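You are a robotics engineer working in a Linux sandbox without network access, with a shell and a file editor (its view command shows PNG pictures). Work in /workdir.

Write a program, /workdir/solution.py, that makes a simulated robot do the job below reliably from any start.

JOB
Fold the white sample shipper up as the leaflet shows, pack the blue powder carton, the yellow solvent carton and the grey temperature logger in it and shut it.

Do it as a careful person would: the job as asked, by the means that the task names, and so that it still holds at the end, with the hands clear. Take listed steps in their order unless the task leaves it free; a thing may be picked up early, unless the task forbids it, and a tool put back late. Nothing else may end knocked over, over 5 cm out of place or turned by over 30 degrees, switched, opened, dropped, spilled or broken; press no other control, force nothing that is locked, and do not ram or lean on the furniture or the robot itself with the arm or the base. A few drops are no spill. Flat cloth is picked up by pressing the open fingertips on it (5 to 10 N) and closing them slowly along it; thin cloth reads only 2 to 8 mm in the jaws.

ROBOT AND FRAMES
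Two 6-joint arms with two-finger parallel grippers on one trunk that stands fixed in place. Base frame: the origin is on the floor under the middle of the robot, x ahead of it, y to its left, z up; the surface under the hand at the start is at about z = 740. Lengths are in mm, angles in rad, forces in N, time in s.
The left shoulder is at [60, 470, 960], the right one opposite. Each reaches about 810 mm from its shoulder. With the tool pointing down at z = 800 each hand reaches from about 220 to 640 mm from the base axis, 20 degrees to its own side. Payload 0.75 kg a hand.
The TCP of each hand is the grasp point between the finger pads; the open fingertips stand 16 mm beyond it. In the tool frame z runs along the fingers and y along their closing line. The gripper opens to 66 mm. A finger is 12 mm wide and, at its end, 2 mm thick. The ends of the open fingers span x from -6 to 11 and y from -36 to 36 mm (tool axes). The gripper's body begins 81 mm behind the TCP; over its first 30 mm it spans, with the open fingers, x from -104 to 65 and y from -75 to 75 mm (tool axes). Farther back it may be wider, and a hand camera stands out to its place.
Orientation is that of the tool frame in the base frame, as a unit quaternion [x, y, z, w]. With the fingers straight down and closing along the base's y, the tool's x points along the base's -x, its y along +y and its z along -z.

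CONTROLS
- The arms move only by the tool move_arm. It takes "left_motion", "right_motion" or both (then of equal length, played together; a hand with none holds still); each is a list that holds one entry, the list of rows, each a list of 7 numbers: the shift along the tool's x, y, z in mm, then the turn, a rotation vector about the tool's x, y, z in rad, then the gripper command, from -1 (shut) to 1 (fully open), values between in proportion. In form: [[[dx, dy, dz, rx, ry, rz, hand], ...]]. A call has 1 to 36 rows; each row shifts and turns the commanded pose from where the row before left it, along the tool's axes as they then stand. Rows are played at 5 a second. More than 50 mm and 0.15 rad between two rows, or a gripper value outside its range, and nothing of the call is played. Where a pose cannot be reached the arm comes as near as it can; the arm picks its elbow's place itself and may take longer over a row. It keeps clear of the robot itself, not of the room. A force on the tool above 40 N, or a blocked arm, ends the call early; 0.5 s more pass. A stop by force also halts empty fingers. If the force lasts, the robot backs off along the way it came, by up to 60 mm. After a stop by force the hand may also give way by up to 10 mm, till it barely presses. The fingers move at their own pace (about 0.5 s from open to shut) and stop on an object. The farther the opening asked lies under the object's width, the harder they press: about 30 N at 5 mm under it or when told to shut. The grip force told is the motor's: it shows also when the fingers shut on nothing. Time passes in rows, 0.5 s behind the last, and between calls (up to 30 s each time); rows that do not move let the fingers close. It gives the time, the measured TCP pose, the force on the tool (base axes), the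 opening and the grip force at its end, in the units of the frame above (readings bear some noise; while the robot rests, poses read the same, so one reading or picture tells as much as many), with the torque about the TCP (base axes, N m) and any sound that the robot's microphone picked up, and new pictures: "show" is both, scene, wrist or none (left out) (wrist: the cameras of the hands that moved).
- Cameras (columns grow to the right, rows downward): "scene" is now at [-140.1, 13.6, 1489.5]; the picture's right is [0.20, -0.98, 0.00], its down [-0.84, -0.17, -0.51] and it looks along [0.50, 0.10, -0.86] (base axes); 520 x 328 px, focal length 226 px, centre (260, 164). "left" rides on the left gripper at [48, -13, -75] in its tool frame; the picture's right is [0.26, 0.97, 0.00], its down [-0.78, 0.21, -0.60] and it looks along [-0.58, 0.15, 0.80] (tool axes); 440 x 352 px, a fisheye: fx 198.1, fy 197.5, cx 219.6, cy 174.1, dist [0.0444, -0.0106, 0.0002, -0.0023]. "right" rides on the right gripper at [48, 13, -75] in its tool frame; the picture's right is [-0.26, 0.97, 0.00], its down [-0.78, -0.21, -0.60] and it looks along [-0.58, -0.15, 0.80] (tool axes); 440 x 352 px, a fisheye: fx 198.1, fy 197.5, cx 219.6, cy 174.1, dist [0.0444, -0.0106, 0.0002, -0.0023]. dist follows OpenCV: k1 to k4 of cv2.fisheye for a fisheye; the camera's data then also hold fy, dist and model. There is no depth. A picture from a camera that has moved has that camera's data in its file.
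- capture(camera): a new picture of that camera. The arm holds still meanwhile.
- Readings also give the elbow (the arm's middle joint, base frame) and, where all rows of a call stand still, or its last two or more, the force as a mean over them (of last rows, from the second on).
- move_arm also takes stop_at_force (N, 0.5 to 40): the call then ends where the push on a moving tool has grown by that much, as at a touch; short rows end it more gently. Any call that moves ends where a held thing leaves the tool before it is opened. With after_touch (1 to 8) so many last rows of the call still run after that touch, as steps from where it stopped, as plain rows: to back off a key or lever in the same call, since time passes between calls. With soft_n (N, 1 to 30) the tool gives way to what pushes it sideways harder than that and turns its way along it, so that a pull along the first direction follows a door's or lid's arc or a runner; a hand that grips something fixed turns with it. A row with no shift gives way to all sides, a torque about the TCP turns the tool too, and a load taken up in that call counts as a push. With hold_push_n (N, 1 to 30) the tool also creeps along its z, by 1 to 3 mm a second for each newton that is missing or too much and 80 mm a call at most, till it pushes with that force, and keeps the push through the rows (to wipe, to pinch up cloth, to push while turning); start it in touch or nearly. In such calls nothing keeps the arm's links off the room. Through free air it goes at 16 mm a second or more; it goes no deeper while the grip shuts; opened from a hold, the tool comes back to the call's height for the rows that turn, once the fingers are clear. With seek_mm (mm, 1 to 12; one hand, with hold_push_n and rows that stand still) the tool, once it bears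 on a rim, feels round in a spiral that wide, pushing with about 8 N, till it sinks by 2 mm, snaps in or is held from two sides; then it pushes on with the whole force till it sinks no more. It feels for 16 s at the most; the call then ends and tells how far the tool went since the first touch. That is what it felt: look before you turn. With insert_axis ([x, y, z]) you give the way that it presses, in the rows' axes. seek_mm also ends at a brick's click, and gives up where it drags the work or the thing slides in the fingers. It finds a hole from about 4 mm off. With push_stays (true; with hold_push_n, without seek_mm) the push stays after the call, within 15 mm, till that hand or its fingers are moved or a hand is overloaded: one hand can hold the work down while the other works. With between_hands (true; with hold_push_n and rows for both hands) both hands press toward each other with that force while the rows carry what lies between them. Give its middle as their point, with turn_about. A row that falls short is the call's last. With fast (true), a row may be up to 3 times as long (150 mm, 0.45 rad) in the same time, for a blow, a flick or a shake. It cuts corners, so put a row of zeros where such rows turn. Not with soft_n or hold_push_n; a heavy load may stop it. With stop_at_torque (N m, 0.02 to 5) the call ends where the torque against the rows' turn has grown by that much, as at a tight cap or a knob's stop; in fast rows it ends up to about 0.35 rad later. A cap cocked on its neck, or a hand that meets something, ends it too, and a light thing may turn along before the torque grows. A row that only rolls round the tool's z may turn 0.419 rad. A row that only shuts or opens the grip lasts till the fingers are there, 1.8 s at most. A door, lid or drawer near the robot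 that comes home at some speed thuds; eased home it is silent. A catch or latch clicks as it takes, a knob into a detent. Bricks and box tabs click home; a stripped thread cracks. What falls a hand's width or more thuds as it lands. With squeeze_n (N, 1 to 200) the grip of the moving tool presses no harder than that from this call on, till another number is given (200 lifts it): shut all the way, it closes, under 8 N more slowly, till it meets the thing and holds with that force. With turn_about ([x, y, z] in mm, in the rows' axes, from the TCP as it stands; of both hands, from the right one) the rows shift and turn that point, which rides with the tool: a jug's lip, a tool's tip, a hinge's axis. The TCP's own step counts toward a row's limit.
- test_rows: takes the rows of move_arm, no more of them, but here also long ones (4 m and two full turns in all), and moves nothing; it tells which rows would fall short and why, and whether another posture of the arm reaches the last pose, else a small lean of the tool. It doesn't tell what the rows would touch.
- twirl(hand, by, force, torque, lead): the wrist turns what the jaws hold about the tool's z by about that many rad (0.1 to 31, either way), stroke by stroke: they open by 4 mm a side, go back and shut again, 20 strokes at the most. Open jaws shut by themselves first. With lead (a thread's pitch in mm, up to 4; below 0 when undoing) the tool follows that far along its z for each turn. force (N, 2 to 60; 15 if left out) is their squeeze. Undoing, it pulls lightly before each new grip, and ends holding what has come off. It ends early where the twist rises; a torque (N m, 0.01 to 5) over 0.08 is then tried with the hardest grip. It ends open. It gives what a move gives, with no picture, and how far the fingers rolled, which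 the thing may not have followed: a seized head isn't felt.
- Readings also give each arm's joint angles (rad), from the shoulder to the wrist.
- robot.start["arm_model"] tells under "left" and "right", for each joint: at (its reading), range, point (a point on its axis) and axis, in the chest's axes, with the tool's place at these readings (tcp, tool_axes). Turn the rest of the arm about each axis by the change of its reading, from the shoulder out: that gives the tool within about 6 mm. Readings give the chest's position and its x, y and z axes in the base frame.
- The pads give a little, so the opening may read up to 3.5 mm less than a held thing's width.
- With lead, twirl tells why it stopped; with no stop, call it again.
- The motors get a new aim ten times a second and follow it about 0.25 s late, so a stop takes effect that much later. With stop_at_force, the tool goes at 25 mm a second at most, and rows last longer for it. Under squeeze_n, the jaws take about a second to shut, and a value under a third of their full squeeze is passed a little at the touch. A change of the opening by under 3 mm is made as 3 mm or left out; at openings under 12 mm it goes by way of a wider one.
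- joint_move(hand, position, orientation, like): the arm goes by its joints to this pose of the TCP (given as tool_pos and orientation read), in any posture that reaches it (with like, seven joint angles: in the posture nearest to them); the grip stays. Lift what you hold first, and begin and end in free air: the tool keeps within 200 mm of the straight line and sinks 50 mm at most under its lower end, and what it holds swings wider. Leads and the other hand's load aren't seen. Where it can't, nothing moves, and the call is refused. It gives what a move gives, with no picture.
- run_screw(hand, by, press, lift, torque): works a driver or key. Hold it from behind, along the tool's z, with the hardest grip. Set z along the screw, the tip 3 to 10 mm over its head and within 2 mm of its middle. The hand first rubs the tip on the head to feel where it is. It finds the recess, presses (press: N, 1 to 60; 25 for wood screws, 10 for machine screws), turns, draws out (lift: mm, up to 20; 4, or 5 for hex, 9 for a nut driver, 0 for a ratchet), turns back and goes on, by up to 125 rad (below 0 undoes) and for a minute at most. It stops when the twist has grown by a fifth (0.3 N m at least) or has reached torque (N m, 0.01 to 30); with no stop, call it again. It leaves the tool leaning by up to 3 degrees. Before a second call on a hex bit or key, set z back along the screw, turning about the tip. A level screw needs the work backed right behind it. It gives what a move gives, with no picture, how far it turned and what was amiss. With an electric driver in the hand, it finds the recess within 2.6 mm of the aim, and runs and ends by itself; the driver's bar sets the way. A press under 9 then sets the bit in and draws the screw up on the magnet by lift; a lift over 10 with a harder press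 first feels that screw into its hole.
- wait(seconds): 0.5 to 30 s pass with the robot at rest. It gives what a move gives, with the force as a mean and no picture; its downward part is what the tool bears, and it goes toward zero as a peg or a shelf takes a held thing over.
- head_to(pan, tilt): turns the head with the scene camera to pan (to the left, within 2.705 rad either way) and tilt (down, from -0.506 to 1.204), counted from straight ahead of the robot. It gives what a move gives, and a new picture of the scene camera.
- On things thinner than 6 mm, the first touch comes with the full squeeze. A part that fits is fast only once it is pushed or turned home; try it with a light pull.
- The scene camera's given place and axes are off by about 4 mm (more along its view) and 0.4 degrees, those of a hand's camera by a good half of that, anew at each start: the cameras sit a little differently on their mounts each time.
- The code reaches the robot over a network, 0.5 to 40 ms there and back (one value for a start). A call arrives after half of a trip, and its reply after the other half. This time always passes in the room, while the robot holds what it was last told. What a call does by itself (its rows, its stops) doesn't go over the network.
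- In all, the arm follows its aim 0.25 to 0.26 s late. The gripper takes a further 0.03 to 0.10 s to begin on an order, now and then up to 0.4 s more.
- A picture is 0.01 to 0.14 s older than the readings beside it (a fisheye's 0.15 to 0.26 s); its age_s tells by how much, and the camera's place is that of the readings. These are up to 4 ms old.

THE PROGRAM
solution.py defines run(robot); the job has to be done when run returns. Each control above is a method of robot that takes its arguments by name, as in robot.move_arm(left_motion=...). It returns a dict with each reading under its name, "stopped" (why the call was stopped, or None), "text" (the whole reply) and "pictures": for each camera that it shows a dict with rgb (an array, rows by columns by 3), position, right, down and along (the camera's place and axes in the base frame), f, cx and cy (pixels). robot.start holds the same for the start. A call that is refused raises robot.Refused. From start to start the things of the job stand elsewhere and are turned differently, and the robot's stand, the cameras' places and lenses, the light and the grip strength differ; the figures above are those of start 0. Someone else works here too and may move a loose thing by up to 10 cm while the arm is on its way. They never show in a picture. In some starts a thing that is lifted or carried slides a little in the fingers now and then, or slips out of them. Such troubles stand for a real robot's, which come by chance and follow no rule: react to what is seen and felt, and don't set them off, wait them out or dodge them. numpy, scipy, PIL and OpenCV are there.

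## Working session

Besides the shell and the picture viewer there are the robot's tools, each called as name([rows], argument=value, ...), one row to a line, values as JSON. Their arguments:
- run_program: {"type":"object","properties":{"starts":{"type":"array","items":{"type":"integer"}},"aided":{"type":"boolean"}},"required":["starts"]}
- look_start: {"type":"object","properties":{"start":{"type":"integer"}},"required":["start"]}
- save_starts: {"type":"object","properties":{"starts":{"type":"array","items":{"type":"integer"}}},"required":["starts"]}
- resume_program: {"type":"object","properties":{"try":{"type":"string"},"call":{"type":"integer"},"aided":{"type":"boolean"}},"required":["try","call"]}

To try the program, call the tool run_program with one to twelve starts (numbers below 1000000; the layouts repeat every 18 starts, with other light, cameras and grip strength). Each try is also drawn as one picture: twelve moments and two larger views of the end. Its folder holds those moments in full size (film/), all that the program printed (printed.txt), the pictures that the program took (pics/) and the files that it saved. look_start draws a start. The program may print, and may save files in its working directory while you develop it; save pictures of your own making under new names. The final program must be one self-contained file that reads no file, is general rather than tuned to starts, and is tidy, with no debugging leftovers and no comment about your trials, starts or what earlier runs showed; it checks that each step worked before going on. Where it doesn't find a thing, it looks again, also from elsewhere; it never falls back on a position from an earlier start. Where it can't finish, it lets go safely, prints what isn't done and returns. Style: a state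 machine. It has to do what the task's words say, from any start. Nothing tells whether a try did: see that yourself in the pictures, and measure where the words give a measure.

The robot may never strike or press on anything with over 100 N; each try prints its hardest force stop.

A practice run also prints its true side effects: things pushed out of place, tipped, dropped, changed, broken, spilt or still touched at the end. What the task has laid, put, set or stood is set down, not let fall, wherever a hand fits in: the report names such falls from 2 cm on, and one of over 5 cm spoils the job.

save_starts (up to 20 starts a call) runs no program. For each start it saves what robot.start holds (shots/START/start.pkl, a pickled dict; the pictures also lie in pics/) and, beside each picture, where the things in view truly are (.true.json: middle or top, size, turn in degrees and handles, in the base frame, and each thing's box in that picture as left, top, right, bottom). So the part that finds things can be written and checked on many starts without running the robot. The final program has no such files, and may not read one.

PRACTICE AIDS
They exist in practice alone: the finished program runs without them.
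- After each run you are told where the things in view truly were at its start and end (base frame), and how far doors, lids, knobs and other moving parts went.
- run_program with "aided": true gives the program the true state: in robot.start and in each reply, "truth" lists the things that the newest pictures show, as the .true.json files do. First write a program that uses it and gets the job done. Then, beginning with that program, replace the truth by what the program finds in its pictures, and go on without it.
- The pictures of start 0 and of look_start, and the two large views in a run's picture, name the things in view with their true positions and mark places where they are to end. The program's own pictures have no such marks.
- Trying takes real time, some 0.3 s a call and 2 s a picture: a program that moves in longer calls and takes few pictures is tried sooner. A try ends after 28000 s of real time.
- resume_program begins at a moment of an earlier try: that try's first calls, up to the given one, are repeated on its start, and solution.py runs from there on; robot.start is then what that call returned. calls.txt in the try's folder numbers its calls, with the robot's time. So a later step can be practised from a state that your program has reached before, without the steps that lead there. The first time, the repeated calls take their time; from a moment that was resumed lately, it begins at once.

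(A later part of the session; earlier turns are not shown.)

```bash
cd /workdir && cat fin/a_geo.py
```

```text
"""Fold the sample shipper, pack the two cartons and the logger in it and shut it.

Lengths are in mm, angles in degrees and forces in N. The box frame has its origin under the
middle of the shipper's base, x along the long side and y toward the lid.
"""
import enum
import functools
import itertools

import cv2
import numpy as np
from scipy.spatial import ConvexHull
from scipy.spatial.transform import Rotation

TABLE = 740.0
CARD = 2.9
UP = np.array([0.0, 0.0, 1.0])
RAD = np.pi / 180


# ---------------------------------------------------------------------------- geometry

def sin(angle):
    return np.sin(angle * RAD)


def cos(angle):
    return np.cos(angle * RAD)


def bearing(vector):
    return np.arctan2(vector[1], vector[0]) / RAD


def wrap(angle, period=360):
    return (angle + period / 2) % period - period / 2


def unit(vectors):
    return vectors / (np.linalg.norm(vectors, axis=-1, keepdims=True) + 1e-9)


def rot(vector):
    """Rotation matrix of a rotation vector."""
    return cv2.Rodrigues(np.asarray(vector, float) * RAD)[0]


def rotvec(matrix):
    return Rotation.from_matrix(matrix).as_rotvec() / RAD


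def rx(angle):
    return rot([angle, 0, 0])


def ry(angle):
    return rot([0, angle, 0])


def rz(angle):
    return rot([0, 0, angle])


class Pose:
    """A rigid transform; `pose @ x` applies it to another pose or to points."""

    def __init__(self, p=(0, 0, 0), R=np.eye(3)):
        self.p, self.R = np.array(p, float), R

    def __matmul__(self, other):
        if isinstance(other, Pose):
            return Pose(self @ other.p, self.R @ other.R)
        return np.asarray(other, float) @ self.R.T + self.p

    def inverse(self):
        return Pose(-self.p @ self.R, self.R.T)

    def shifted(self, shift):
        return Pose(self.p + shift, self.R)

    def toward(self, other, part):
        turn = rotvec(self.R.T @ other.R)
        return Pose(self.p + (other.p - self.p) * part, self.R @ rot(turn * part))

    def distance(self, other):
        """Length of the shift and size of the turn that lead to the other pose."""
        return np.linalg.norm(other.p - self.p), np.linalg.norm(rotvec(self.R.T @ other.R))


def about(point, R):
    """The turn R about a point."""
    return Pose(point - R @ np.asarray(point, float), R)


def on_table(x, y, yaw):
    return Pose((x, y, TABLE), rz(yaw))


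# ---------------------------------------------------------------------------- kinematics

SIGN = {'left': -1.0, 'right': 1.0}
JOINT_LOW = np.array([-173.0, -102.0, 4.0, -173.0, -103.0, -173.0])
JOINT_HIGH = np.array([173.0, 68.3, 176.0, 173.0, 124.0, 173.0])
UPPER_ARM, FOREARM, HAND = np.array([60.0, 0.0, 300.0]), 300.0, 199.7


def shoulder(side):
    return np.array([60.0, -470.0 * SIGN[side], 960.0])


def chain(side, q):
    """The tool's pose, the joints' axes and a point on each axis."""
    sign, origin = SIGN[side], shoulder(side)
    waist = rz(sign * q[0])
    upper = waist @ ry(q[1])
    lower = upper @ ry(q[2])
    rolled = lower @ rz(sign * q[3])
    bent = rolled @ ry(q[4])
    elbow = origin + upper @ UPPER_ARM
    wrist = elbow + lower[:, 2] * FOREARM
    axes = np.array([sign * UP, waist[:, 1], waist[:, 1], sign * lower[:, 2], rolled[:, 1], sign * bent[:, 2]])
    tool = Pose(wrist + bent[:, 2] * HAND, bent @ rz(sign * q[5]))
    return tool, axes, np.array([origin, origin, elbow, wrist, wrist, wrist])


def forward(side, q):
    return chain(side, q)[0]


def inverse(side, tool):
    """Joint angles with the elbow up, or None where the wrist is too far away."""
    sign, upper = SIGN[side], np.linalg.norm(UPPER_ARM)
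    wrist = tool.p - tool.R[:, 2] * HAND - shoulder(side)
    bend_cos = (wrist @ wrist - upper ** 2 - FOREARM ** 2) / (2 * upper * FOREARM)
    if abs(bend_cos) > 1:
        return None
    bend, crank = np.arccos(bend_cos) / RAD, bearing(UPPER_ARM[::-2])
    lift = bearing([wrist[2], np.hypot(*wrist[:2])]) - bearing([upper + FOREARM * bend_cos, FOREARM * sin(bend)])
    rest = (rz(bearing(wrist)) @ ry(lift + bend)).T @ tool.R
    return np.array([sign * bearing(wrist), lift - crank, bend + crank, sign * bearing(rest[:, 2]),
                     np.arccos(np.clip(rest[2, 2], -1, 1)) / RAD, sign * bearing([-rest[2, 0], rest[2, 1]])])


def read_tool(reply, side):
    return Pose(reply[side + '_tool_pos'], Rotation.from_quat(reply[side + '_orientation']).as_matrix())


# ---------------------------------------------------------------------------- the things

def symmetric(half):
    return half + mirrored(half)


def mirrored(outline):
    return [(-x, y) for x, y in outline[::-1]]


SIDE = [(86.5, -55.7), (130, -55.7), (130, 55.7), (86.5, 55.7)]
FRONT_EAR = [(90, -111), (118.5, -111), (128.1, -91.7), (128.1, -55.6), (90, -55.6)]
BACK_EAR = [(90, 55.8), (128.1, 55.8), (128.1, 85.4), (118.2, 105.6), (90, 105.6)]
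WING = [(81.9, 108.2), (91.4, 110.7), (98.1, 116.1), (106.6, 126.7), (117.5, 146.5), (117.5, 189.7), (81.9, 203.2)]
INNER_WALL = [(31, -149.9), (32, -152.9), (63, -152.9), (64, -149.9), (81.4, -149.9), (84.2, -108.8)]

# panel: its parent, a point on its crease, the way it points when flat, its outline when flat
SHIPPER = {
    'base': (None, (0, 0), (0, 0), symmetric([(86.5, -59), (86.5, 59)])),
    'left side': ('base', (-86.5, 0), (-1, 0), mirrored(SIDE)),
    'right side': ('base', (86.5, 0), (1, 0), SIDE),
    'left front ear': ('left side', (0, -55.6), (0, -1), mirrored(FRONT_EAR)),
    'right front ear': ('right side', (0, -55.6), (0, -1), FRONT_EAR),
    'left back ear': ('left side', (0, 55.8), (0, 1), mirrored(BACK_EAR)),
    'right back ear': ('right side', (0, 55.8), (0, 1), BACK_EAR),
    'front wall': ('base', (0, -59), (0, -1), symmetric([(88.3, -102), (88.3, -59)])),
    'wall top': ('front wall', (0, -102), (0, -1), symmetric([(84.5, -108.8), (84.5, -102)])),
    'inner wall': ('wall top', (0, -108.8), (0, -1), symmetric(INNER_WALL)),
    'back wall': ('base', (0, 59), (0, 1), symmetric([(87, 59), (87, 102.2)])),
    'lid': ('back wall', (0, 102.2), (0, 1), symmetric([(83, 102.2), (83, 210.2)])),
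    'left wing': ('lid', (-81.9, 0), (-1, 0), mirrored(WING)),
    'right wing': ('lid', (81.9, 0), (1, 0), WING),
    'flap': ('lid', (0, 210.2), (0, 1), symmetric([(77.7, 210.2), (65.9, 244.9)])),
}
BLANK_MIDDLE = np.array([0.0, 46.0, 0.0])
ITEM_SIZES = {'logger': (62, 34, 18), 'blue carton': (58, 32, 31), 'yellow carton': (58, 32, 31)}


class Body:
    """A tree of hinged flat panels on the table; `state` holds x, y, yaw and the hinge angles."""

    def __init__(self, name, panels, thickness):
        self.name, self.panels, self.thickness = name, panels, thickness
        self.hinges = [panel for panel in panels if panels[panel][0]]
        self.state = dict.fromkeys(['x', 'y', 'yaw'] + self.hinges, 0.0)
        self.doubt = dict.fromkeys(self.state, 0.05)
        self.rims = {panel: self._rim(panel) for panel in panels}
        self.stencils = {panel: self._stencil(panel) for panel in panels}

    def _rim(self, panel, spacing=5):
        """Points along a panel's outline, its direction there, and whether it is a cut edge."""
        outline = np.array([(x, y, 0) for x, y in self.panels[panel][3]], float)
        points, ways = [], []
        for start, end in zip(outline, np.roll(outline, -1, 0)):
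            count = int(np.linalg.norm(end - start) / spacing)
            points += [start + (end - start) * (k + 0.5) / count for k in range(count)]
            ways += [unit(end - start)] * count
        points, cut = np.array(points), np.ones(len(points), bool)
        for hinge in self.hinges:
            parent, point, way, _ = self.panels[hinge]
            if panel in (hinge, parent):
                cut &= abs((points[:, :2] - point) @ way) > 1.5
        return points, np.array(ways), cut

    def _stencil(self, panel):
        """The panel as a mask with one pixel to the mm, and the place of its first pixel."""
        outline = np.array(self.panels[panel][3], float)
        corner = outline.min(0) - 2
        mask = np.zeros((np.ptp(outline, axis=0)[::-1] + 5).astype(int), np.uint8)
        cv2.fillPoly(mask, [((outline - corner) * 8).astype(np.int32)], 1, shift=3)
        return mask.astype(np.float32), corner

    def __getitem__(self, key):
        return self.state[key]

    def expect(self, values, doubt):
        """Take these values as the best guess, with a standard deviation."""
        self.state.update(values)
        self.doubt.update(dict.fromkeys(values, doubt))

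    def loosen(self, keys, slack):
        for key in keys:
            self.doubt[key] = np.hypot(self.doubt[key], slack)

    @property
    def pose(self):
        return on_table(self['x'], self['y'], self['yaw'])

    def crease(self, panel):
        """A point and the axis of a panel's hinge when flat."""
        _, point, way, _ = self.panels[panel]
        return np.array([*point, self.thickness / 2]), np.array([way[1], -way[0], 0.0])

    def frames(self, changes=None):
        """For each panel, the transform from the flat blank to the robot's base frame."""
        state = {**self.state, **(changes or {})}
        frames = {}
        for panel, (parent, *_) in self.panels.items():
            if parent is None:
                frames[panel] = on_table(state['x'], state['y'], state['yaw'])
            else:
                point, axis = self.crease(panel)
                frames[panel] = frames[parent] @ about(point, rot(axis * state[panel]))
        return frames

    def carries(self, hinge, panel):
        return panel is not None and (panel == hinge or self.carries(hinge, self.panels[panel][0]))

    def points(self, changes=None):
        """Points all over the panels, in the base frame."""
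        frames, clouds = self.frames(changes), []
        for panel, (mask, corner) in self.stencils.items():
            rim, inside = self.rims[panel][0], np.argwhere(mask[6::12, 6::12])[:, ::-1] * 12 + 6 + corner
            top = np.vstack([rim, np.c_[inside, np.zeros(len(inside))]]) + UP * self.thickness
            clouds.append(frames[panel] @ np.vstack([rim, top]))
        return np.vstack(clouds)


def make_item(name):
    length, width, height = ITEM_SIZES[name]
    outline = symmetric([(length / 2, -width / 2), (length / 2, width / 2)])
    return Body(name, {'base': (None, (0, 0), (0, 0), outline)}, height)
```

```bash
cd /workdir && cat fin/b_vis.py
```

```text
# ---------------------------------------------------------------------------- pictures

BRIGHT, DIM, DARK = 2, 1, 0
MAP_STEP = 4.0
MAP_X, MAP_Y = np.arange(40, 960, MAP_STEP), np.arange(-640, 760, MAP_STEP)
MAP_POINTS = np.stack([*np.meshgrid(MAP_X, MAP_Y, indexing='ij'), np.full((len(MAP_X), len(MAP_Y)), TABLE)], -1)


def sample(image, pixels):
    """Bilinear lookup at (column, row) positions; zero outside the image."""
    flat = pixels.reshape(len(pixels), -1, 2).astype(np.float32)
    return cv2.remap(image, flat[..., 0], flat[..., 1], cv2.INTER_LINEAR).reshape(pixels.shape[:-1] + image.shape[2:])


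def map_pixels(points):
    return (points[..., 1::-1] - [MAP_Y[0], MAP_X[0]]) / MAP_STEP


def ramp(values, low, high):
    return np.clip((values - low) / (high - low), 0, 1).astype(np.float32)


def picture_pose(picture):
    axes = np.array([picture['right'], picture['down'], picture['along']], float).T
    return Pose(picture['position'], Rotation.from_matrix(axes).as_matrix())


class View:
    """One picture, with soft masks for the teal table, white card, and blue and yellow print."""

    def __init__(self, camera, picture, mount):
        self.camera = camera
        self.focal = np.array([picture['f'], picture.get('fy', picture['f'])])
        self.centre = np.array([picture['cx'], picture['cy']]) - (0 if 'dist' in picture else 0.5)
        self.fisheye = picture.get('dist')
        self.read = self.pose = picture_pose(picture)
        self.joints = None if mount is None else inverse(camera, self.read @ mount.inverse())
        self.jitter = np.zeros(6)
        self.rgb = np.asarray(picture['rgb'], np.float32)
        self.light = self.rgb @ np.float32([0.6, 0.2, 0.2])
        self._classify()

    def _classify(self):
        smooth = cv2.GaussianBlur(self.rgb, (0, 0), 0.5 if self.fisheye is None else 1.0) + 4
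        red, green, blue = np.moveaxis(smooth, -1, 0)
        cyan, cold = np.log(green / red), np.log(blue / green)
        likely = (cyan > 0.17) & (cyan < 0.9) & (abs(cold) < 0.25) & (green > 50)
        on_work_area = self.project(MAP_POINTS[60:140, 95:280].reshape(-1, 3)).round().astype(int)
        on_work_area = on_work_area[((on_work_area >= 0) & (on_work_area < red.shape[::-1])).all(1)]
        area = np.zeros(red.shape, np.uint8)
        area[on_work_area[:, 1], on_work_area[:, 0]] = 1
        likely &= cv2.dilate(area, np.ones((5, 5), np.uint8)) > 0
        if likely.sum() < 300:
            self.table = self.card = self.blue = self.yellow = np.zeros(red.shape, np.float32)
            return
        likely &= green > 0.65 * np.percentile(green[likely], 80)
        colour = np.median(smooth[likely], axis=0)
        tint = np.log(colour[1] / colour[0])
        cyan, cold = cyan / tint, cold - np.log(colour[2] / colour[1])
        self.blue, self.yellow = ramp(cold, 0.12, 0.25) * ramp(blue / colour[2], 0.5, 0.7), ramp(-cold, 0.25, 0.5)
        self.yellow *= ramp(red / colour[0], 0.8, 1.2)
        self.table = ramp(cyan, 0.5, 0.8) * ramp(abs(cold), 0.2, 0.1) * ramp(green / colour[1], 0.4, 0.55)
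        self.card = ramp(cyan, 0.7, 0.45) * ramp(red / colour[0], 1.1, 1.4)

    def project(self, points):
        local = (points - self.pose.p) @ self.pose.R
        across = np.hypot(local[..., 0], local[..., 1]) + 1e-9
        angle = np.minimum(np.arctan2(across, local[..., 2]), 1.45)
        if self.fisheye is None:
            radius = np.tan(angle)
        else:
            radius = angle * np.polyval([*self.fisheye[::-1], 1], angle ** 2)
        return self.centre + self.focal * local[..., :2] * (radius / across)[..., None]

    def from_above(self, mask):
        """A mask laid out on the table's plane."""
        return sample(mask, self.project(MAP_POINTS))

    def shadow(self, points):
        """Where points appear to lie on the table's plane."""
        rays = points - self.pose.p
        return self.pose.p + rays * (TABLE - self.pose.p[2]) / np.minimum(rays[..., 2:], -1)


def face_light(frame, eye):
    """How bright the face of a panel that the eye sees should be, and whether that is its inner face."""
    inner = (eye - frame.p) @ frame.R[:, 2] > 0
    rising = frame.R[2, 2] if inner else -frame.R[2, 2]
    return (BRIGHT if rising > 0.5 else DIM if inner and rising > -0.35 else DARK), inner


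def first_hit(body, frames, eye, points):
    """Along the rays through the points: how far the first panel lies (1 at the point), and its light."""
    depth, light = np.full(len(points), np.inf), np.full(len(points), DARK)
    for panel, (mask, corner) in body.stencils.items():
        shade, inner = face_light(frames[panel], eye)
        origin, rays = frames[panel].inverse() @ eye, (points - eye) @ frames[panel].R
        reach = (body.thickness * inner - origin[2]) / np.where(abs(rays[:, 2]) < 1e-6, 1e-6, rays[:, 2])
        spots = np.clip(origin[:2] + rays[:, :2] * reach[:, None] - corner, -9, 999)
        hit = (sample(mask, spots) > 0.3) & (reach > 0) & (reach < depth)
        depth[hit], light[hit] = reach[hit], shade
    return depth, light


class Outline:
    """Points on a body's visible edges in a view, each with the way from bright to dark in the picture."""

    def __init__(self, view, body, changes=None):
        frames, eye = body.frames(changes), view.pose.p
        parts = []
        for index, (panel, (rim, ways, cut)) in enumerate(body.rims.items()):
            frame = frames[panel]
            shade, inner = face_light(frame, eye)
            near, far = (frame @ (rim + UP * body.thickness * top) for top in (inner, not inner))
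            parts.append((near, far, ways @ frame.R.T, np.cross(ways, UP) @ frame.R.T, cut,
                          np.full(len(rim), shade), np.full(len(rim), index)))
        near, far, ways, outs, cut, shade, panels = (np.concatenate(column) for column in zip(*parts))
        sideways = unit(np.cross(near - eye, ways))
        sideways *= np.sign((sideways * outs).sum(1))[:, None]
        pixel = np.linalg.norm(near - eye, axis=1) / view.focal[0]
        rim_width = np.maximum(((far - near) * sideways).sum(1), 0) / pixel
        step = sideways * pixel[:, None]
        seen = first_hit(body, frames, eye, near - outs)[0] > 0.99
        depth, inside = first_hit(body, frames, eye, near - 2 * step)
        seen &= np.isfinite(depth) & (depth > 0.95) & (inside >= shade) & (pixel > 0.2)
        depth, outside = first_hit(body, frames, eye, near + (rim_width[:, None] + 2) * step)
        seen &= depth > 0.97
        free = np.isinf(depth)
        falling = (shade > DARK) & ((outside == DARK) | (cut & (rim_width > 2)))
        rising = (shade == DARK) & (outside == BRIGHT) & cut
        points = near + step * (rim_width * rising)[:, None]
        pixels = view.project(points)
        along = unit(view.project(points + ways) - pixels)
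        across = np.stack([along[:, 1], -along[:, 0]], 1)
        across *= (np.sign(((view.project(points + step) - pixels) * across).sum(1)) * (1 - 2 * rising))[:, None]
        keep = seen & (falling | rising) & ((pixels > 3) & (pixels < np.array(view.rgb.shape[1::-1]) - 4)).all(1)
        self.points, self.pixels, self.across, self.panels = points[keep], pixels[keep], across[keep], panels[keep]
        self.free, self.rim_width = free[keep], rim_width[keep]

    def find_edges(self, view, reach):
        """How far from each point the bright card ends, and where such an edge shows at all."""
        steps = np.arange(-reach - 3, reach + 3.1, 0.5)
        line = self.pixels[:, None] + steps[:, None] * self.across[:, None]
        along = self.across[:, None, ::-1] * [1, -1]
        before, light, after = (sample(view.light, line + shift * along) for shift in (-1, 0, 1))
        light = (before + 2 * light + after) / 4
        drop, sideways = light[:, 4:-8] - light[:, 8:-4], abs(before - after)[:, 6:-6]
        beyond = sample(view.table, line[:, 6:-6] + (self.rim_width[:, None, None] + 2.5) * self.across[:, None])
        valid = np.where(self.free[:, None], beyond > 0.5, reach <= 3) & (sample(view.card, line[:, 3:-9]) > 0.5)
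        merit = drop * valid * (drop > 2 * sideways) * (1 - 0.5 * (steps[6:-6] / (reach + 1)) ** 2)
        best = np.clip(merit.argmax(1), 1, merit.shape[1] - 2)
        rows = np.arange(len(best))
        before, peak, after = (drop[rows, best + k] for k in (-1, 0, 1))
        found = (merit[rows, best] > 15) & (peak >= 0.9 * np.maximum(before, after))
        fine = np.clip(0.5 * (before - after) / np.minimum(before - 2 * peak + after, -1e-3), -1, 1)
        return steps[6:-6][best] + 0.5 * fine, found

    def agreement(self, view):
        """Counts of free edge points with card inside and table outside, and with table on both sides."""
        if not self.free.any():
            return 0.0, 0.0
        gap = 1.5 if view.fisheye is None else 4
        inner = (self.pixels - gap * self.across)[self.free]
        outside = sample(view.table, (self.pixels + (gap + self.rim_width[:, None]) * self.across)[self.free])
        return sample(view.card, inner) @ outside, sample(view.table, inner) @ outside


class Eyes:
    """Fits bodies to pictures, and learns how the joints and cameras are off their readings.

    The errors of a camera are six joint offsets, its shift and turn on the mount, and the
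    number of pixels by which bright card bleeds over an edge.
    """

    HAND_DOUBT = [1.2, 1.2, 1.2, 1.8, 1.8, 1.8, 1.5, 1.5, 3.0, 0.25, 0.25, 0.25, 0.4]
    SCENE_DOUBT = [1e-3] * 6 + [4, 4, 6, 0.4, 0.4, 0.4, 0.3]
    JITTER = np.array([0.5, 0.5, 0.5, 0.12, 0.12, 0.12])
    BLOCKS = {'left': slice(0, 13), 'right': slice(13, 26), 'scene': slice(26, 39)}

    def __init__(self, start):
        self.errors = np.zeros(39)
        self.cov = np.diag(np.square(2 * self.HAND_DOUBT + self.SCENE_DOUBT))
        self.mounts = {side: read_tool(start, side).inverse() @ picture_pose(start['pictures'][side]) for side in SIGN}

    def joint_offsets(self, side):
        return self.errors[self.BLOCKS[side]][:6].copy()

    def view(self, camera, picture):
        view = View(camera, picture, self.mounts.get(camera))
        self._place(view, self.errors)
        return view

    def _place(self, view, errors):
        """Set the view's pose, and give the camera's twist for each error and each jitter."""
        own, pose, twists = errors[self.BLOCKS[view.camera]], view.read, np.zeros((18, 6))
        if view.joints is not None:
            tool, axes, origins = chain(view.camera, view.joints + own[:6])
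            pose = tool @ self.mounts[view.camera]
            twists[:6] = np.hstack([np.cross(origins, axes), axes]) * RAD
        pose = pose @ Pose(own[6:9], rot(own[9:12]))
        view.pose = Pose(pose.p + view.jitter[:3], rot(view.jitter[3:]) @ pose.R)
        for first, axes in ((6, pose.R.T), (12, np.eye(3))):
            twists[first:first + 3, :3] = axes
            twists[first + 3:first + 6] = np.hstack([np.cross(view.pose.p, axes), axes]) * RAD
        return twists

    @staticmethod
    def _body_slopes(body, wrenches, panels):
        """How the outline's points move outward with each entry of the body's state."""
        frames = body.frames()
        turn = lambda point, axis: wrenches @ np.r_[np.cross(point, axis), axis] * RAD
        slopes = [wrenches[:, 0], wrenches[:, 1], turn(body.pose.p, UP)]
        for hinge in body.hinges:
            point, axis = body.crease(hinge)
            carried = np.array([body.carries(hinge, panel) for panel in body.panels])
            slopes.append(turn(frames[hinge] @ point, frames[hinge].R @ axis) * carried[panels])
        return np.stack(slopes, 1)

    def fit(self, body, views, reaches=(10, 6, 3, 2, 2), learn=False):
        """Adjust the body's state to the edges in the views, and count the edge points that match.

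        With `learn`, the errors of joints and cameras found on the way are kept.
        """
        keys, size = list(body.state), len(body.state)
        prior = np.r_[self.errors, [body[key] for key in keys], np.zeros(6 * len(views))]
        guess = np.r_[prior[:39 + size], np.ravel([view.jitter for view in views])]
        stiffness = np.diag(np.r_[np.ones(39), list(body.doubt.values()), np.tile(self.JITTER, len(views))] ** -2.0)
        stiffness[:39, :39] = np.linalg.inv(self.cov)
        for reach in reaches:
            rows, misses, noise, spread = [np.zeros((0, len(guess)))], [[]], [[]], [[]]
            for number, view in enumerate(views):
                twists = self._place(view, guess)
                outline = Outline(view, body)
                if not len(outline.points):
                    continue
                pixels = max(1.5, reach / 2) if view.fisheye is None else reach
                offsets, found = outline.find_edges(view, pixels)
                points, across = outline.points[found], outline.across[found]
                slope = np.stack([((view.project(points + step) - outline.pixels[found]) * across).sum(1)
                                  for step in np.eye(3) * 0.1], 1) / 0.1
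                wrenches = np.hstack([slope, np.cross(points, slope)])
                block, own = self.BLOCKS[view.camera], 39 + size + 6 * number
                row = np.zeros((len(points), len(guess)))
                row[:, block] = np.c_[-wrenches @ twists[:12].T, np.ones(len(points))]
                row[:, 39:39 + size] = self._body_slopes(body, wrenches, outline.panels[found])
                row[:, own:own + 6] = -wrenches @ twists[12:].T
                rows.append(row)
                misses.append(offsets[found] - guess[block][12])
                noise.append(np.hypot(0.6, 0.8 * np.linalg.norm(slope, axis=1)))
                spread.append(np.full(len(points), pixels / 4))
            rows, misses, noise, spread = (np.concatenate(part) for part in (rows, misses, noise, spread))
            step = np.zeros(len(guess))
            for tolerance in (3, 1.5, 1, 1):
                weight = 1 / (1 + ((misses - rows @ step) / (tolerance * np.maximum(spread, noise / 2))) ** 2) / noise ** 2
                normal = stiffness + rows.T @ (rows * weight[:, None])
                step = np.linalg.solve(normal, rows.T @ (weight * misses) + stiffness @ (prior - guess))
            guess += step
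            body.state.update(zip(keys, guess[39:]))
            for view, jitter in zip(views, guess[39 + size:].reshape(-1, 6)):
                view.jitter = jitter.copy()
        cov = np.linalg.inv(normal)
        body.doubt.update(zip(keys, np.sqrt(np.diag(cov)[39:])))
        for view in views:
            self._place(view, guess)
        if learn:
            self.errors, self.cov = guess[:39], cov[:39, :39]
        return int((abs(misses - rows @ step) < noise).sum())

    def learn_height(self, side, slopes, miss):
        """Take in that a fingertip which touches a known surface reads `miss` too low."""
        row = np.zeros(39)
        row[self.BLOCKS[side]][:6] = slopes
        gain = self.cov @ row / (row @ self.cov @ row + 0.7 ** 2)
        self.errors = self.errors + gain * miss
        self.cov = self.cov - np.outer(gain, row @ self.cov)


def search(view, body, yaws, shifts):
    """Score the body's silhouette for these yaws and shifts on the table; best (score, x, y, yaw) first."""
    card, table = (cv2.GaussianBlur(view.from_above(mask), (0, 0), 0.8) for mask in (view.card, view.table))
    results = []
    for yaw in yaws:
        outline = Outline(view, body, {'yaw': yaw})
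        chosen = np.flatnonzero(outline.free)[::2]
        if len(chosen) < 5:
            continue
        spots = view.shadow(outline.points[chosen])
        ahead = np.stack([((view.project(spots + step) - outline.pixels[chosen]) * outline.across[chosen]).sum(1)
                          for step in np.eye(3)], 1) * [1, 1, 0]
        inner, outer = (map_pixels(spots + way * 8 * unit(ahead)) + shifts[:, None, ::-1] / MAP_STEP for way in (-1, 1))
        scores = (sample(card, inner) * sample(table, outer) - 0.7 * sample(table, inner)).sum(1)
        results.append((scores.max(), *(shifts[scores.argmax()] + [body['x'], body['y']]), yaw))
    return sorted(results, reverse=True)


def grid(reach, step):
    line = np.arange(-reach, reach + 0.1, step)
    return np.array(list(itertools.product(line, line)))


def mask_of(points, margin=0):
    """The convex hull of points as a mask on the map of the table, grown by a margin."""
    mask = np.zeros(MAP_POINTS.shape[:2], np.uint8)
    hull = cv2.convexHull(map_pixels(points).round().astype(np.int32))
    cv2.fillConvexPoly(mask, hull, 1)
    cv2.polylines(mask, [hull], True, 1, 1 + 2 * round(margin / MAP_STEP))
    return mask > 0


def blobs(mask):
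    """The connected parts of a mask, largest first."""
    count, labels, stats, _ = cv2.connectedComponentsWithStats(mask.astype(np.uint8))
    return [labels == k for k in sorted(range(1, count), key=lambda k: -stats[k, 4])[:12]]


def grown(mask, cells):
    return cv2.dilate(mask.astype(np.uint8), np.ones((2 * cells + 1,) * 2, np.uint8)) > 0


class Table:
    """The table top as the scene camera shows it, and the foot of what stands at its back."""

    def __init__(self, view, blank):
        teal = view.from_above(view.table) > 0.7
        top = blobs(grown(~grown(~teal, 2), 2))[0]
        self.edge = cv2.convexHull(MAP_POINTS[top][:, :2].astype(np.float32))
        self.front = MAP_POINTS[top & (abs(MAP_POINTS[..., 1] - 50) < 150)][:, 0].min()
        covered = mask_of(view.shadow(blank.points()), 8)
        white = (view.from_above(view.card) > 0.5) & ~covered & (MAP_POINTS[..., 0] > 480)
        standing = sum((blob for blob in blobs(white) if blob.sum() > 500), np.zeros_like(white)) > 0
        self.foot = MAP_POINTS[standing & grown(top | covered, 2)][::3]
        self.wall = (self.foot[:, None] + np.outer(np.arange(0, 300, 30), [0.15, 0, 1])).reshape(-1, 3)

    def margin(self, point):
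        """How far inside the table's visible edge a point lies."""
        return cv2.pointPolygonTest(self.edge, (float(point[0]), float(point[1])), True)

    def room(self, points):
        """How far points lie in front of the things at the back."""
        abreast = abs(self.foot[:, 1] - points[:, 1:2]) < 15
        return np.where(abreast, self.foot[:, 0] - points[:, :1], np.inf).min(initial=np.inf)


def item_colour(view, name):
    return {'blue carton': view.blue, 'yellow carton': view.yellow}.get(name, view.card)


def match_item(view, item, reach):
    """Set the item to its best place within reach of its present one; give the share of it that shows."""
    step, half = 1.5, 70 + reach
    line = np.arange(-half, half + 0.1, step)
    middle = view.shadow(item.pose @ (UP * item.thickness))
    pixels = view.project(middle + np.stack([*np.meshgrid(line, line), np.zeros((len(line),) * 2)], -1))
    own = item_colour(view, item.name)
    others = sum(colour for colour in (view.blue, view.yellow) if colour is not own)
    evidence = sample(np.maximum(own, 0.8 * view.card * (1 - others)) - view.table - others, pixels)
    outline = np.array([(x, y, 0) for x, y in item.panels['base'][3]])
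    results = []
    for yaw in np.arange(0, 180, 3):
        top, bottom = (view.shadow(on_table(item['x'], item['y'], yaw) @ (outline + UP * z)) for z in (item.thickness, 0))
        template = np.zeros((len(line) - 2 * int(reach / step),) * 2, np.float32)
        for corners, weight in ((np.vstack([top, bottom]), 0.3), (top, 1.0)):
            spots = ((corners - middle)[:, :2] / step + (len(template) - 1) / 2) * 8
            cv2.fillConvexPoly(template, cv2.convexHull(spots.astype(np.int32)), weight, shift=3)
        scores = cv2.GaussianBlur(cv2.matchTemplate(evidence, template, cv2.TM_CCORR), (0, 0), 1)
        _, score, _, place = cv2.minMaxLoc(scores)
        results.append((score, *((np.array(place) - (len(scores) - 1) / 2) * step), yaw, score / template.sum()))
    results = np.array(results)
    results[:, 0] += np.roll(results[:, 0], 1) + np.roll(results[:, 0], -1)
    _, dx, dy, yaw, share = results[results[:, 0].argmax()]
    scale = 1 - item.thickness / (view.pose.p[2] - TABLE)
    item.state.update(x=item['x'] + dx * scale, y=item['y'] + dy * scale, yaw=yaw)
    return share


def find_item(view, item, table, others):
    """Look for an item anywhere on the table, outside the other bodies; tell whether it was found."""
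    mask = view.from_above(item_colour(view, item.name)) > 0.5
    if item.name == 'logger':
        mask &= ~grown(view.from_above(np.maximum(view.blue, view.yellow)) > 0.5, 4)
        for body in others:
            mask &= ~mask_of(view.shadow(body.points()), 6)
    teal = view.from_above(view.table)
    best = (0.4, None)
    for blob in blobs(grown(mask, 1)):
        middle = MAP_POINTS[blob].mean(0)
        surround = teal[grown(blob, 4) & ~grown(blob, 2)].mean()
        if 40 < blob.sum() < 600 and table.margin(middle) > -70 and surround > 0.2:
            middle += (view.pose.p - middle) * item.thickness / (view.pose.p[2] - TABLE)
            item.state.update(x=middle[0], y=middle[1])
            best = max(best, (match_item(view, item, 24), dict(item.state)), key=lambda entry: entry[0])
    item.state.update(best[1] or {})
    return best[1] is not None
```

```bash
cd /workdir && cat src/arm.py src/exp.py src/box.py
```

```text
STIFF=np.array([146,250,230,60,100,10.4])
SAG=np.radians([0,.19,.12,1.0,.4,0]); DRY=np.radians([.13,.38,.36,.1,.2,.1]); GEAR=np.radians([0,.105,0,0,0,0])
TIP=np.array([5,0,16.])
def weight(h,q):
    p,R,a,o=chain(h,q); pts=[(1,(o[1]+o[2])/2,.8),(2,(o[2]+o[3])/2,.7),(5,o[3]+R[:,2]*70,.9)]
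    return np.array([sum(m*np.cross(c-o[j],[0,0,-9.81])@a[j] for k,c,m in pts if k>=j) for j in range(6)])/1000
class Unreachable(Exception): pass
class Path:
    def __init__(s,arm):
        s.arm=arm; s.q=arm.q; s.width=arm.width; s.force=arm.force; s.steps=[]
    @property
    def pose(s): return fk(s.arm.side,s.q)
    def add(s,q,lead=0): s.q=q; s.steps.append((q,s.width,s.force,lead)); return s
    def line(s,pose,step=25,force=None):
        p0,R0=s.pose; p,R=pose; rv=Rot.from_matrix(R0.T@R).as_rotvec(); f0=s.force
        f1=f0 if force is None else np.array(force,float)
        n=int(max(1,np.ceil(np.linalg.norm(p-p0)/step),np.ceil(np.linalg.norm(rv)/min(.11,step/100))))
        for k in np.arange(1,n+1)/n:
            s.force=f0+(f1-f0)*k
            q=s.arm.solve((p0+(p-p0)*k,R0@Rot.from_rotvec(rv*k).as_matrix()))
            if abs(q-s.q).max()>1: raise Unreachable('wrist flip')
            s.add(q)
        return s
    def by(s,d,step=25,force=None):
        p,R=s.pose; return s.line((p+d,R),step,force)
    def swing(s,pose):
        q0,q1=s.q,s.arm.solve(pose); ps=[fk(s.arm.side,q0+(q1-q0)*k/12) for k in range(13)]
        n=int(np.ceil(12*max(max(np.linalg.norm(a[0]-b[0])/35,Rot.from_matrix(a[1].T@b[1]).magnitude()/.13) for a,b in zip(ps,ps[1:]))+1e-6))
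        for k in range(1,n+1): s.add(q0+(q1-q0)*k/n)
        return s
    def grip(s,w,n=0): s.width=w; return s.pause(n)
    def press(s,force,n=3):
        f0=s.force
        for k in range(1,n+1): s.force=f0+(np.array(force,float)-f0)*k/n; s.add(s.q)
        return s
    def ease(s,way,n):
        lead=np.sign(np.linalg.solve(jac(s.arm.side,s.q),[*way,0,0,0]).round(5))*2/n
        for _ in range(n): s.add(s.q,lead)
        return s
    def pause(s,n):
        for _ in range(n): s.add(s.q)
        return s
class Arm:
    def __init__(s,side):
        s.side=side; s.offset=np.zeros(6); s.width=66.; s.force=np.zeros(3); s.slip=np.zeros(6); s.trim=np.zeros(6); s.q=None; s.cmd=None
    def solve(s,pose):
        q=ik(s.side,*pose)
        if q is None or (q-s.offset<LO+.03).any() or (q-s.offset>HI-.03).any(): raise Unreachable(f'{s.side} {pose[0]} {q}')
        return q
    def path(s): return Path(s)
    def read(s,reply): return np.array(reply[s.side+'_tool_pos'],float),Rot.from_quat(reply[s.side+'_orientation']).as_matrix()
    def joints(s,reply): return ik(s.side,*s.read(reply))+s.offset
    def aim(s,q,force,lead):
        s.slip=np.clip(s.slip+lead+(q-s.q)/np.radians(.1),-1,1); s.q=q; s.force=force
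        p,R,a,o=chain(s.side,q); push=np.cross(a,p+R@TIP-o)@force/1000; g=weight(s.side,q)
        return fk(s.side,q-s.offset+s.trim-SAG*g+push/STIFF+s.slip*(DRY+GEAR*abs(g-push)))
    def row(s,target,width):
        (p0,R0),(p,R)=s.cmd,target; s.cmd=target; s.width=width
        return [float(v) for v in (*(R0.T@(p-p0)),*Rot.from_matrix(R0.T@R).as_rotvec(),width/33-1)]
class Stopped(Exception): pass
class Rig:
    def __init__(s,robot):
        s.robot=robot; s.last=robot.start; s.arms={h:Arm(h) for h in SIGN}; s.calls=0
    def call(s,name,**kw):
        s.calls+=1; r=getattr(s.robot,name)(**kw); s.last={**s.last,**r}; return r
    def sync(s,h,pose):
        a=s.arms[h]; s.call('joint_move',hand=h,position=[float(v) for v in pose[0]],orientation=[float(v) for v in Rot.from_matrix(pose[1]).as_quat()])
        a.cmd=pose; a.q=a.joints(s.last); a.force=np.zeros(3); a.slip=np.zeros(6)
    def pose(s,h): return fk(h,s.arms[h].joints(s.last))
    def play(s,*paths,show=None,**kw):
        n=max(len(p.steps) for p in paths); aims=[]
        for p in paths:
            p.pause(n-len(p.steps)); aims.append([(p.arm.aim(q,f,l),w) for q,w,f,l in p.steps])
        rows=[[] for _ in paths]
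        for k in range(n):
            starts=[p.arm.cmd for p in paths]
            moves=[(a[k][0][0]-c[0],Rot.from_matrix(c[1].T@a[k][0][1]).as_rotvec()) for a,c in zip(aims,starts)]
            m=int(max(max(np.linalg.norm(d)/49,np.linalg.norm(r)/.148) for d,r in moves))+1
            for i in range(1,m+1):
                for p,a,c,(d,r),out in zip(paths,aims,starts,moves,rows):
                    out.append(p.arm.row((c[0]+d*i/m,c[1]@Rot.from_rotvec(r*i/m).as_matrix()),a[k][1]))
        n=len(rows[0])
        for i in range(0,n,36):
            args=dict(kw,**{p.arm.side+'_motion':[r[i:i+36]] for p,r in zip(paths,rows)})
            if show and i+36>=n: args['show']=show
            r=s.call('move_arm',**args)
            if r['stopped'] or 'out of reach' in r['text']: raise Stopped(r['text'])
        return r
import pickle,sys,time
np.set_printoptions(precision=1, suppress=True, linewidth=200)
rad=np.radians
CAL={'left':rad([-0.76,0.25,-0.29,1.33,1.15,1.29]),'right':rad([-0.48,0.01,-0.54,-0.03,2.16,0.66])}
def tool(az,tilt,roll): return rz(rad(az))@ry(np.pi-rad(tilt))@rz(rad(roll))
SHORT={'left side':'LS','right side':'RS','left front ear':'LFE','right front ear':'RFE','left back ear':'LBE','right back ear':'RBE','front wall':'FW','wall top':'WT','inner wall':'IW','back wall':'BW','lid':'LID','lid flap':'FL','left lid wing':'LW','right lid wing':'RW'}
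class X(Rig):
    def __init__(s,robot,state=None):
        Rig.__init__(s,robot); s.ang={}; s.log=[]; s.t0=time.time()
        if state:
            st=pickle.load(open('/workdir/runs/'+state,'rb')); s.calls=st['calls']; s.ang=st['ang']; s.o=st['o']; s.yaw=st['yaw']; s.z=st['z']
            for h in SIGN: s.arms[h].__dict__.update(st['arms'][h])
        s.truth(); s.L,s.R=s.arms['left'],s.arms['right']
        if not state:
            for h in SIGN:
                s.arms[h].offset=CAL[h]; s.sync(h,(np.array([350,-250*SIGN[h],950.]),ry(np.pi)))
    def save(s): pickle.dump(dict(calls=s.calls,ang=s.ang,o=s.o,yaw=s.yaw,z=s.z,arms={h:a.__dict__ for h,a in s.arms.items()},last={k:v for k,v in s.last.items() if k!='pictures'}),open(f's{s.calls}.pkl','wb'))
    def truth(s):
        for t in s.last.get('truth',[]):
            n=t['name'][21:]
            if t['name']=='white sample shipper': s.o=np.array([*t['centre'][:2],740.]);s.yaw=t['yaw'];s.z=(t['centre'][2],t['tilt'])
            elif n in SHORT: s.ang[SHORT[n]]=round(t['now'])
    def W(s,p): return s.o+rz(rad(s.yaw))@np.array(p,float)
    def V(s,p): return rz(rad(s.yaw))@np.array(p,float)
    def at(s,p,az,tilt,roll,tip=TIP):
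        R=tool(az+s.yaw,tilt,roll); return s.W(p)-R@np.array(tip,float),R
    def go(s,*paths,tag='',exp={},**kw):
        r=s.play(*paths,**kw)
        if kw.get('show'): s.truth()
        msg=''
        for p in paths:
            h=p.arm.side;B=rz(rad(s.yaw)).T; a,b=s.pose(h),p.pose
            msg+=f" {h[0]} err{B@(a[0]+a[1]@TIP-b[0]-b[1]@TIP)} F{(B@s.last[h+'_contact_force']).round()} w{s.last[h+'_width']}"
        snd=[l[:200] for l in r['text'].split('\n') if not l.startswith(('time_s','left_','right_','chest','head pan','truth')) and 'joints allow' not in l]
        print(s.calls,tag,msg,*snd,s.state() if kw.get('show') else ''); s.save()
    def state(s): return f"| {s.o[:2]} {s.yaw} {'' if s.z[0]<743 and not s.z[1] else s.z} "+' '.join(f'{k}={v}' for k,v in s.ang.items() if v)
    def look(s,tag='',cam='scene'):
        s.call('capture',camera=cam);s.truth();print(s.calls,tag,s.state()); s.save()
    def wait(s,t): s.call('wait',seconds=t)
def grasp(head,lean=(0,0)): return Rot.from_rotvec(rad([-lean[1],lean[0],0])).as_matrix()@rz(rad(head))@np.diag([1.,-1,-1])
def _P(s,p,head,lean=(0,0),y=0,x=5):
    R=rz(rad(s.yaw))@grasp(head,lean); return s.W(p)-R@np.array([x,y,16.]),R
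X.P=_P
def _item(s,name):
    return [t for t in s.last['truth'] if t['name'].startswith(name)][0]
X.item=_item
def carry(x,arm,t,to,head):
    c=np.array(t['centre']);h0=t['yaw']+180*round((head-t['yaw'])/180)
    def G(p,z,h): R=grasp(h); return np.array([*p[:2],740+z])-R@TIP,R
    x.go(arm.path().grip(66).swing(G(c,80,h0)).line(G(c,5,h0),15).pause(1).grip(0,4).line(G(c,70,h0)).swing(G(to,70,head)).line(G(to,5,head),15).pause(1).grip(66,3).line(G(to,80,head)))
CARD=2.9
def mirrored(half): return half+[(-x,y) for x,y in half[::-1]]
def flipped(poly): return [(-x,y) for x,y in poly[::-1]]
SIDE=[(86.5,-55.7),(130,-55.7),(130,55.7),(86.5,55.7)]
FRONT_EAR=[(90,-111),(118.5,-111),(128.1,-91.7),(128.1,-55.6),(90,-55.6)]
BACK_EAR=[(90,55.8),(128.1,55.8),(128.1,85.4),(118.2,105.6),(90,105.6)]
WING=[(81.9,108.2),(91.4,110.7),(98.1,116.1),(106.6,126.7),(117.5,146.5),(117.5,189.7),(81.9,203.2)]
# name: parent, a point of the crease, the way the panel points when flat, outline
PANELS={'base':(None,(0,0),(0,0),mirrored([(86.5,-59),(86.5,59)])),
'LS':('base',(-86.5,0),(-1,0),flipped(SIDE)),'RS':('base',(86.5,0),(1,0),SIDE),
'LFE':('LS',(0,-55.6),(0,-1),flipped(FRONT_EAR)),'RFE':('RS',(0,-55.6),(0,-1),FRONT_EAR),
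'LBE':('LS',(0,55.8),(0,1),flipped(BACK_EAR)),'RBE':('RS',(0,55.8),(0,1),BACK_EAR),
'FW':('base',(0,-59),(0,-1),mirrored([(88.3,-102),(88.3,-59)])),
'WT':('FW',(0,-102),(0,-1),mirrored([(84.5,-108.8),(84.5,-102)])),
'IW':('WT',(0,-108.8),(0,-1),mirrored([(81.4,-149.9),(84.2,-108.8)])),
'BW':('base',(0,59),(0,1),mirrored([(87,59),(87,102.2)])),
'LID':('BW',(0,102.2),(0,1),mirrored([(83,102.2),(83,210.2)])),
'LW':('LID',(-81.9,0),(-1,0),flipped(WING)),'RW':('LID',(81.9,0),(1,0),WING),
'FL':('LID',(0,210.2),(0,1),mirrored([(77.7,210.2),(65.9,244.9)]))}
def frames(ang):
    out={}
    for n,(par,o,d,_) in PANELS.items():
        if par is None: out[n]=(np.zeros(3),np.eye(3)); continue
        p,R=out[par]; o=np.array([*o,CARD/2]); Q=Rot.from_rotvec(np.radians(ang.get(n,0))*np.array([d[1],-d[0],0])).as_matrix()
        out[n]=(p+R@(o-Q@o),R@Q)
    return out
```

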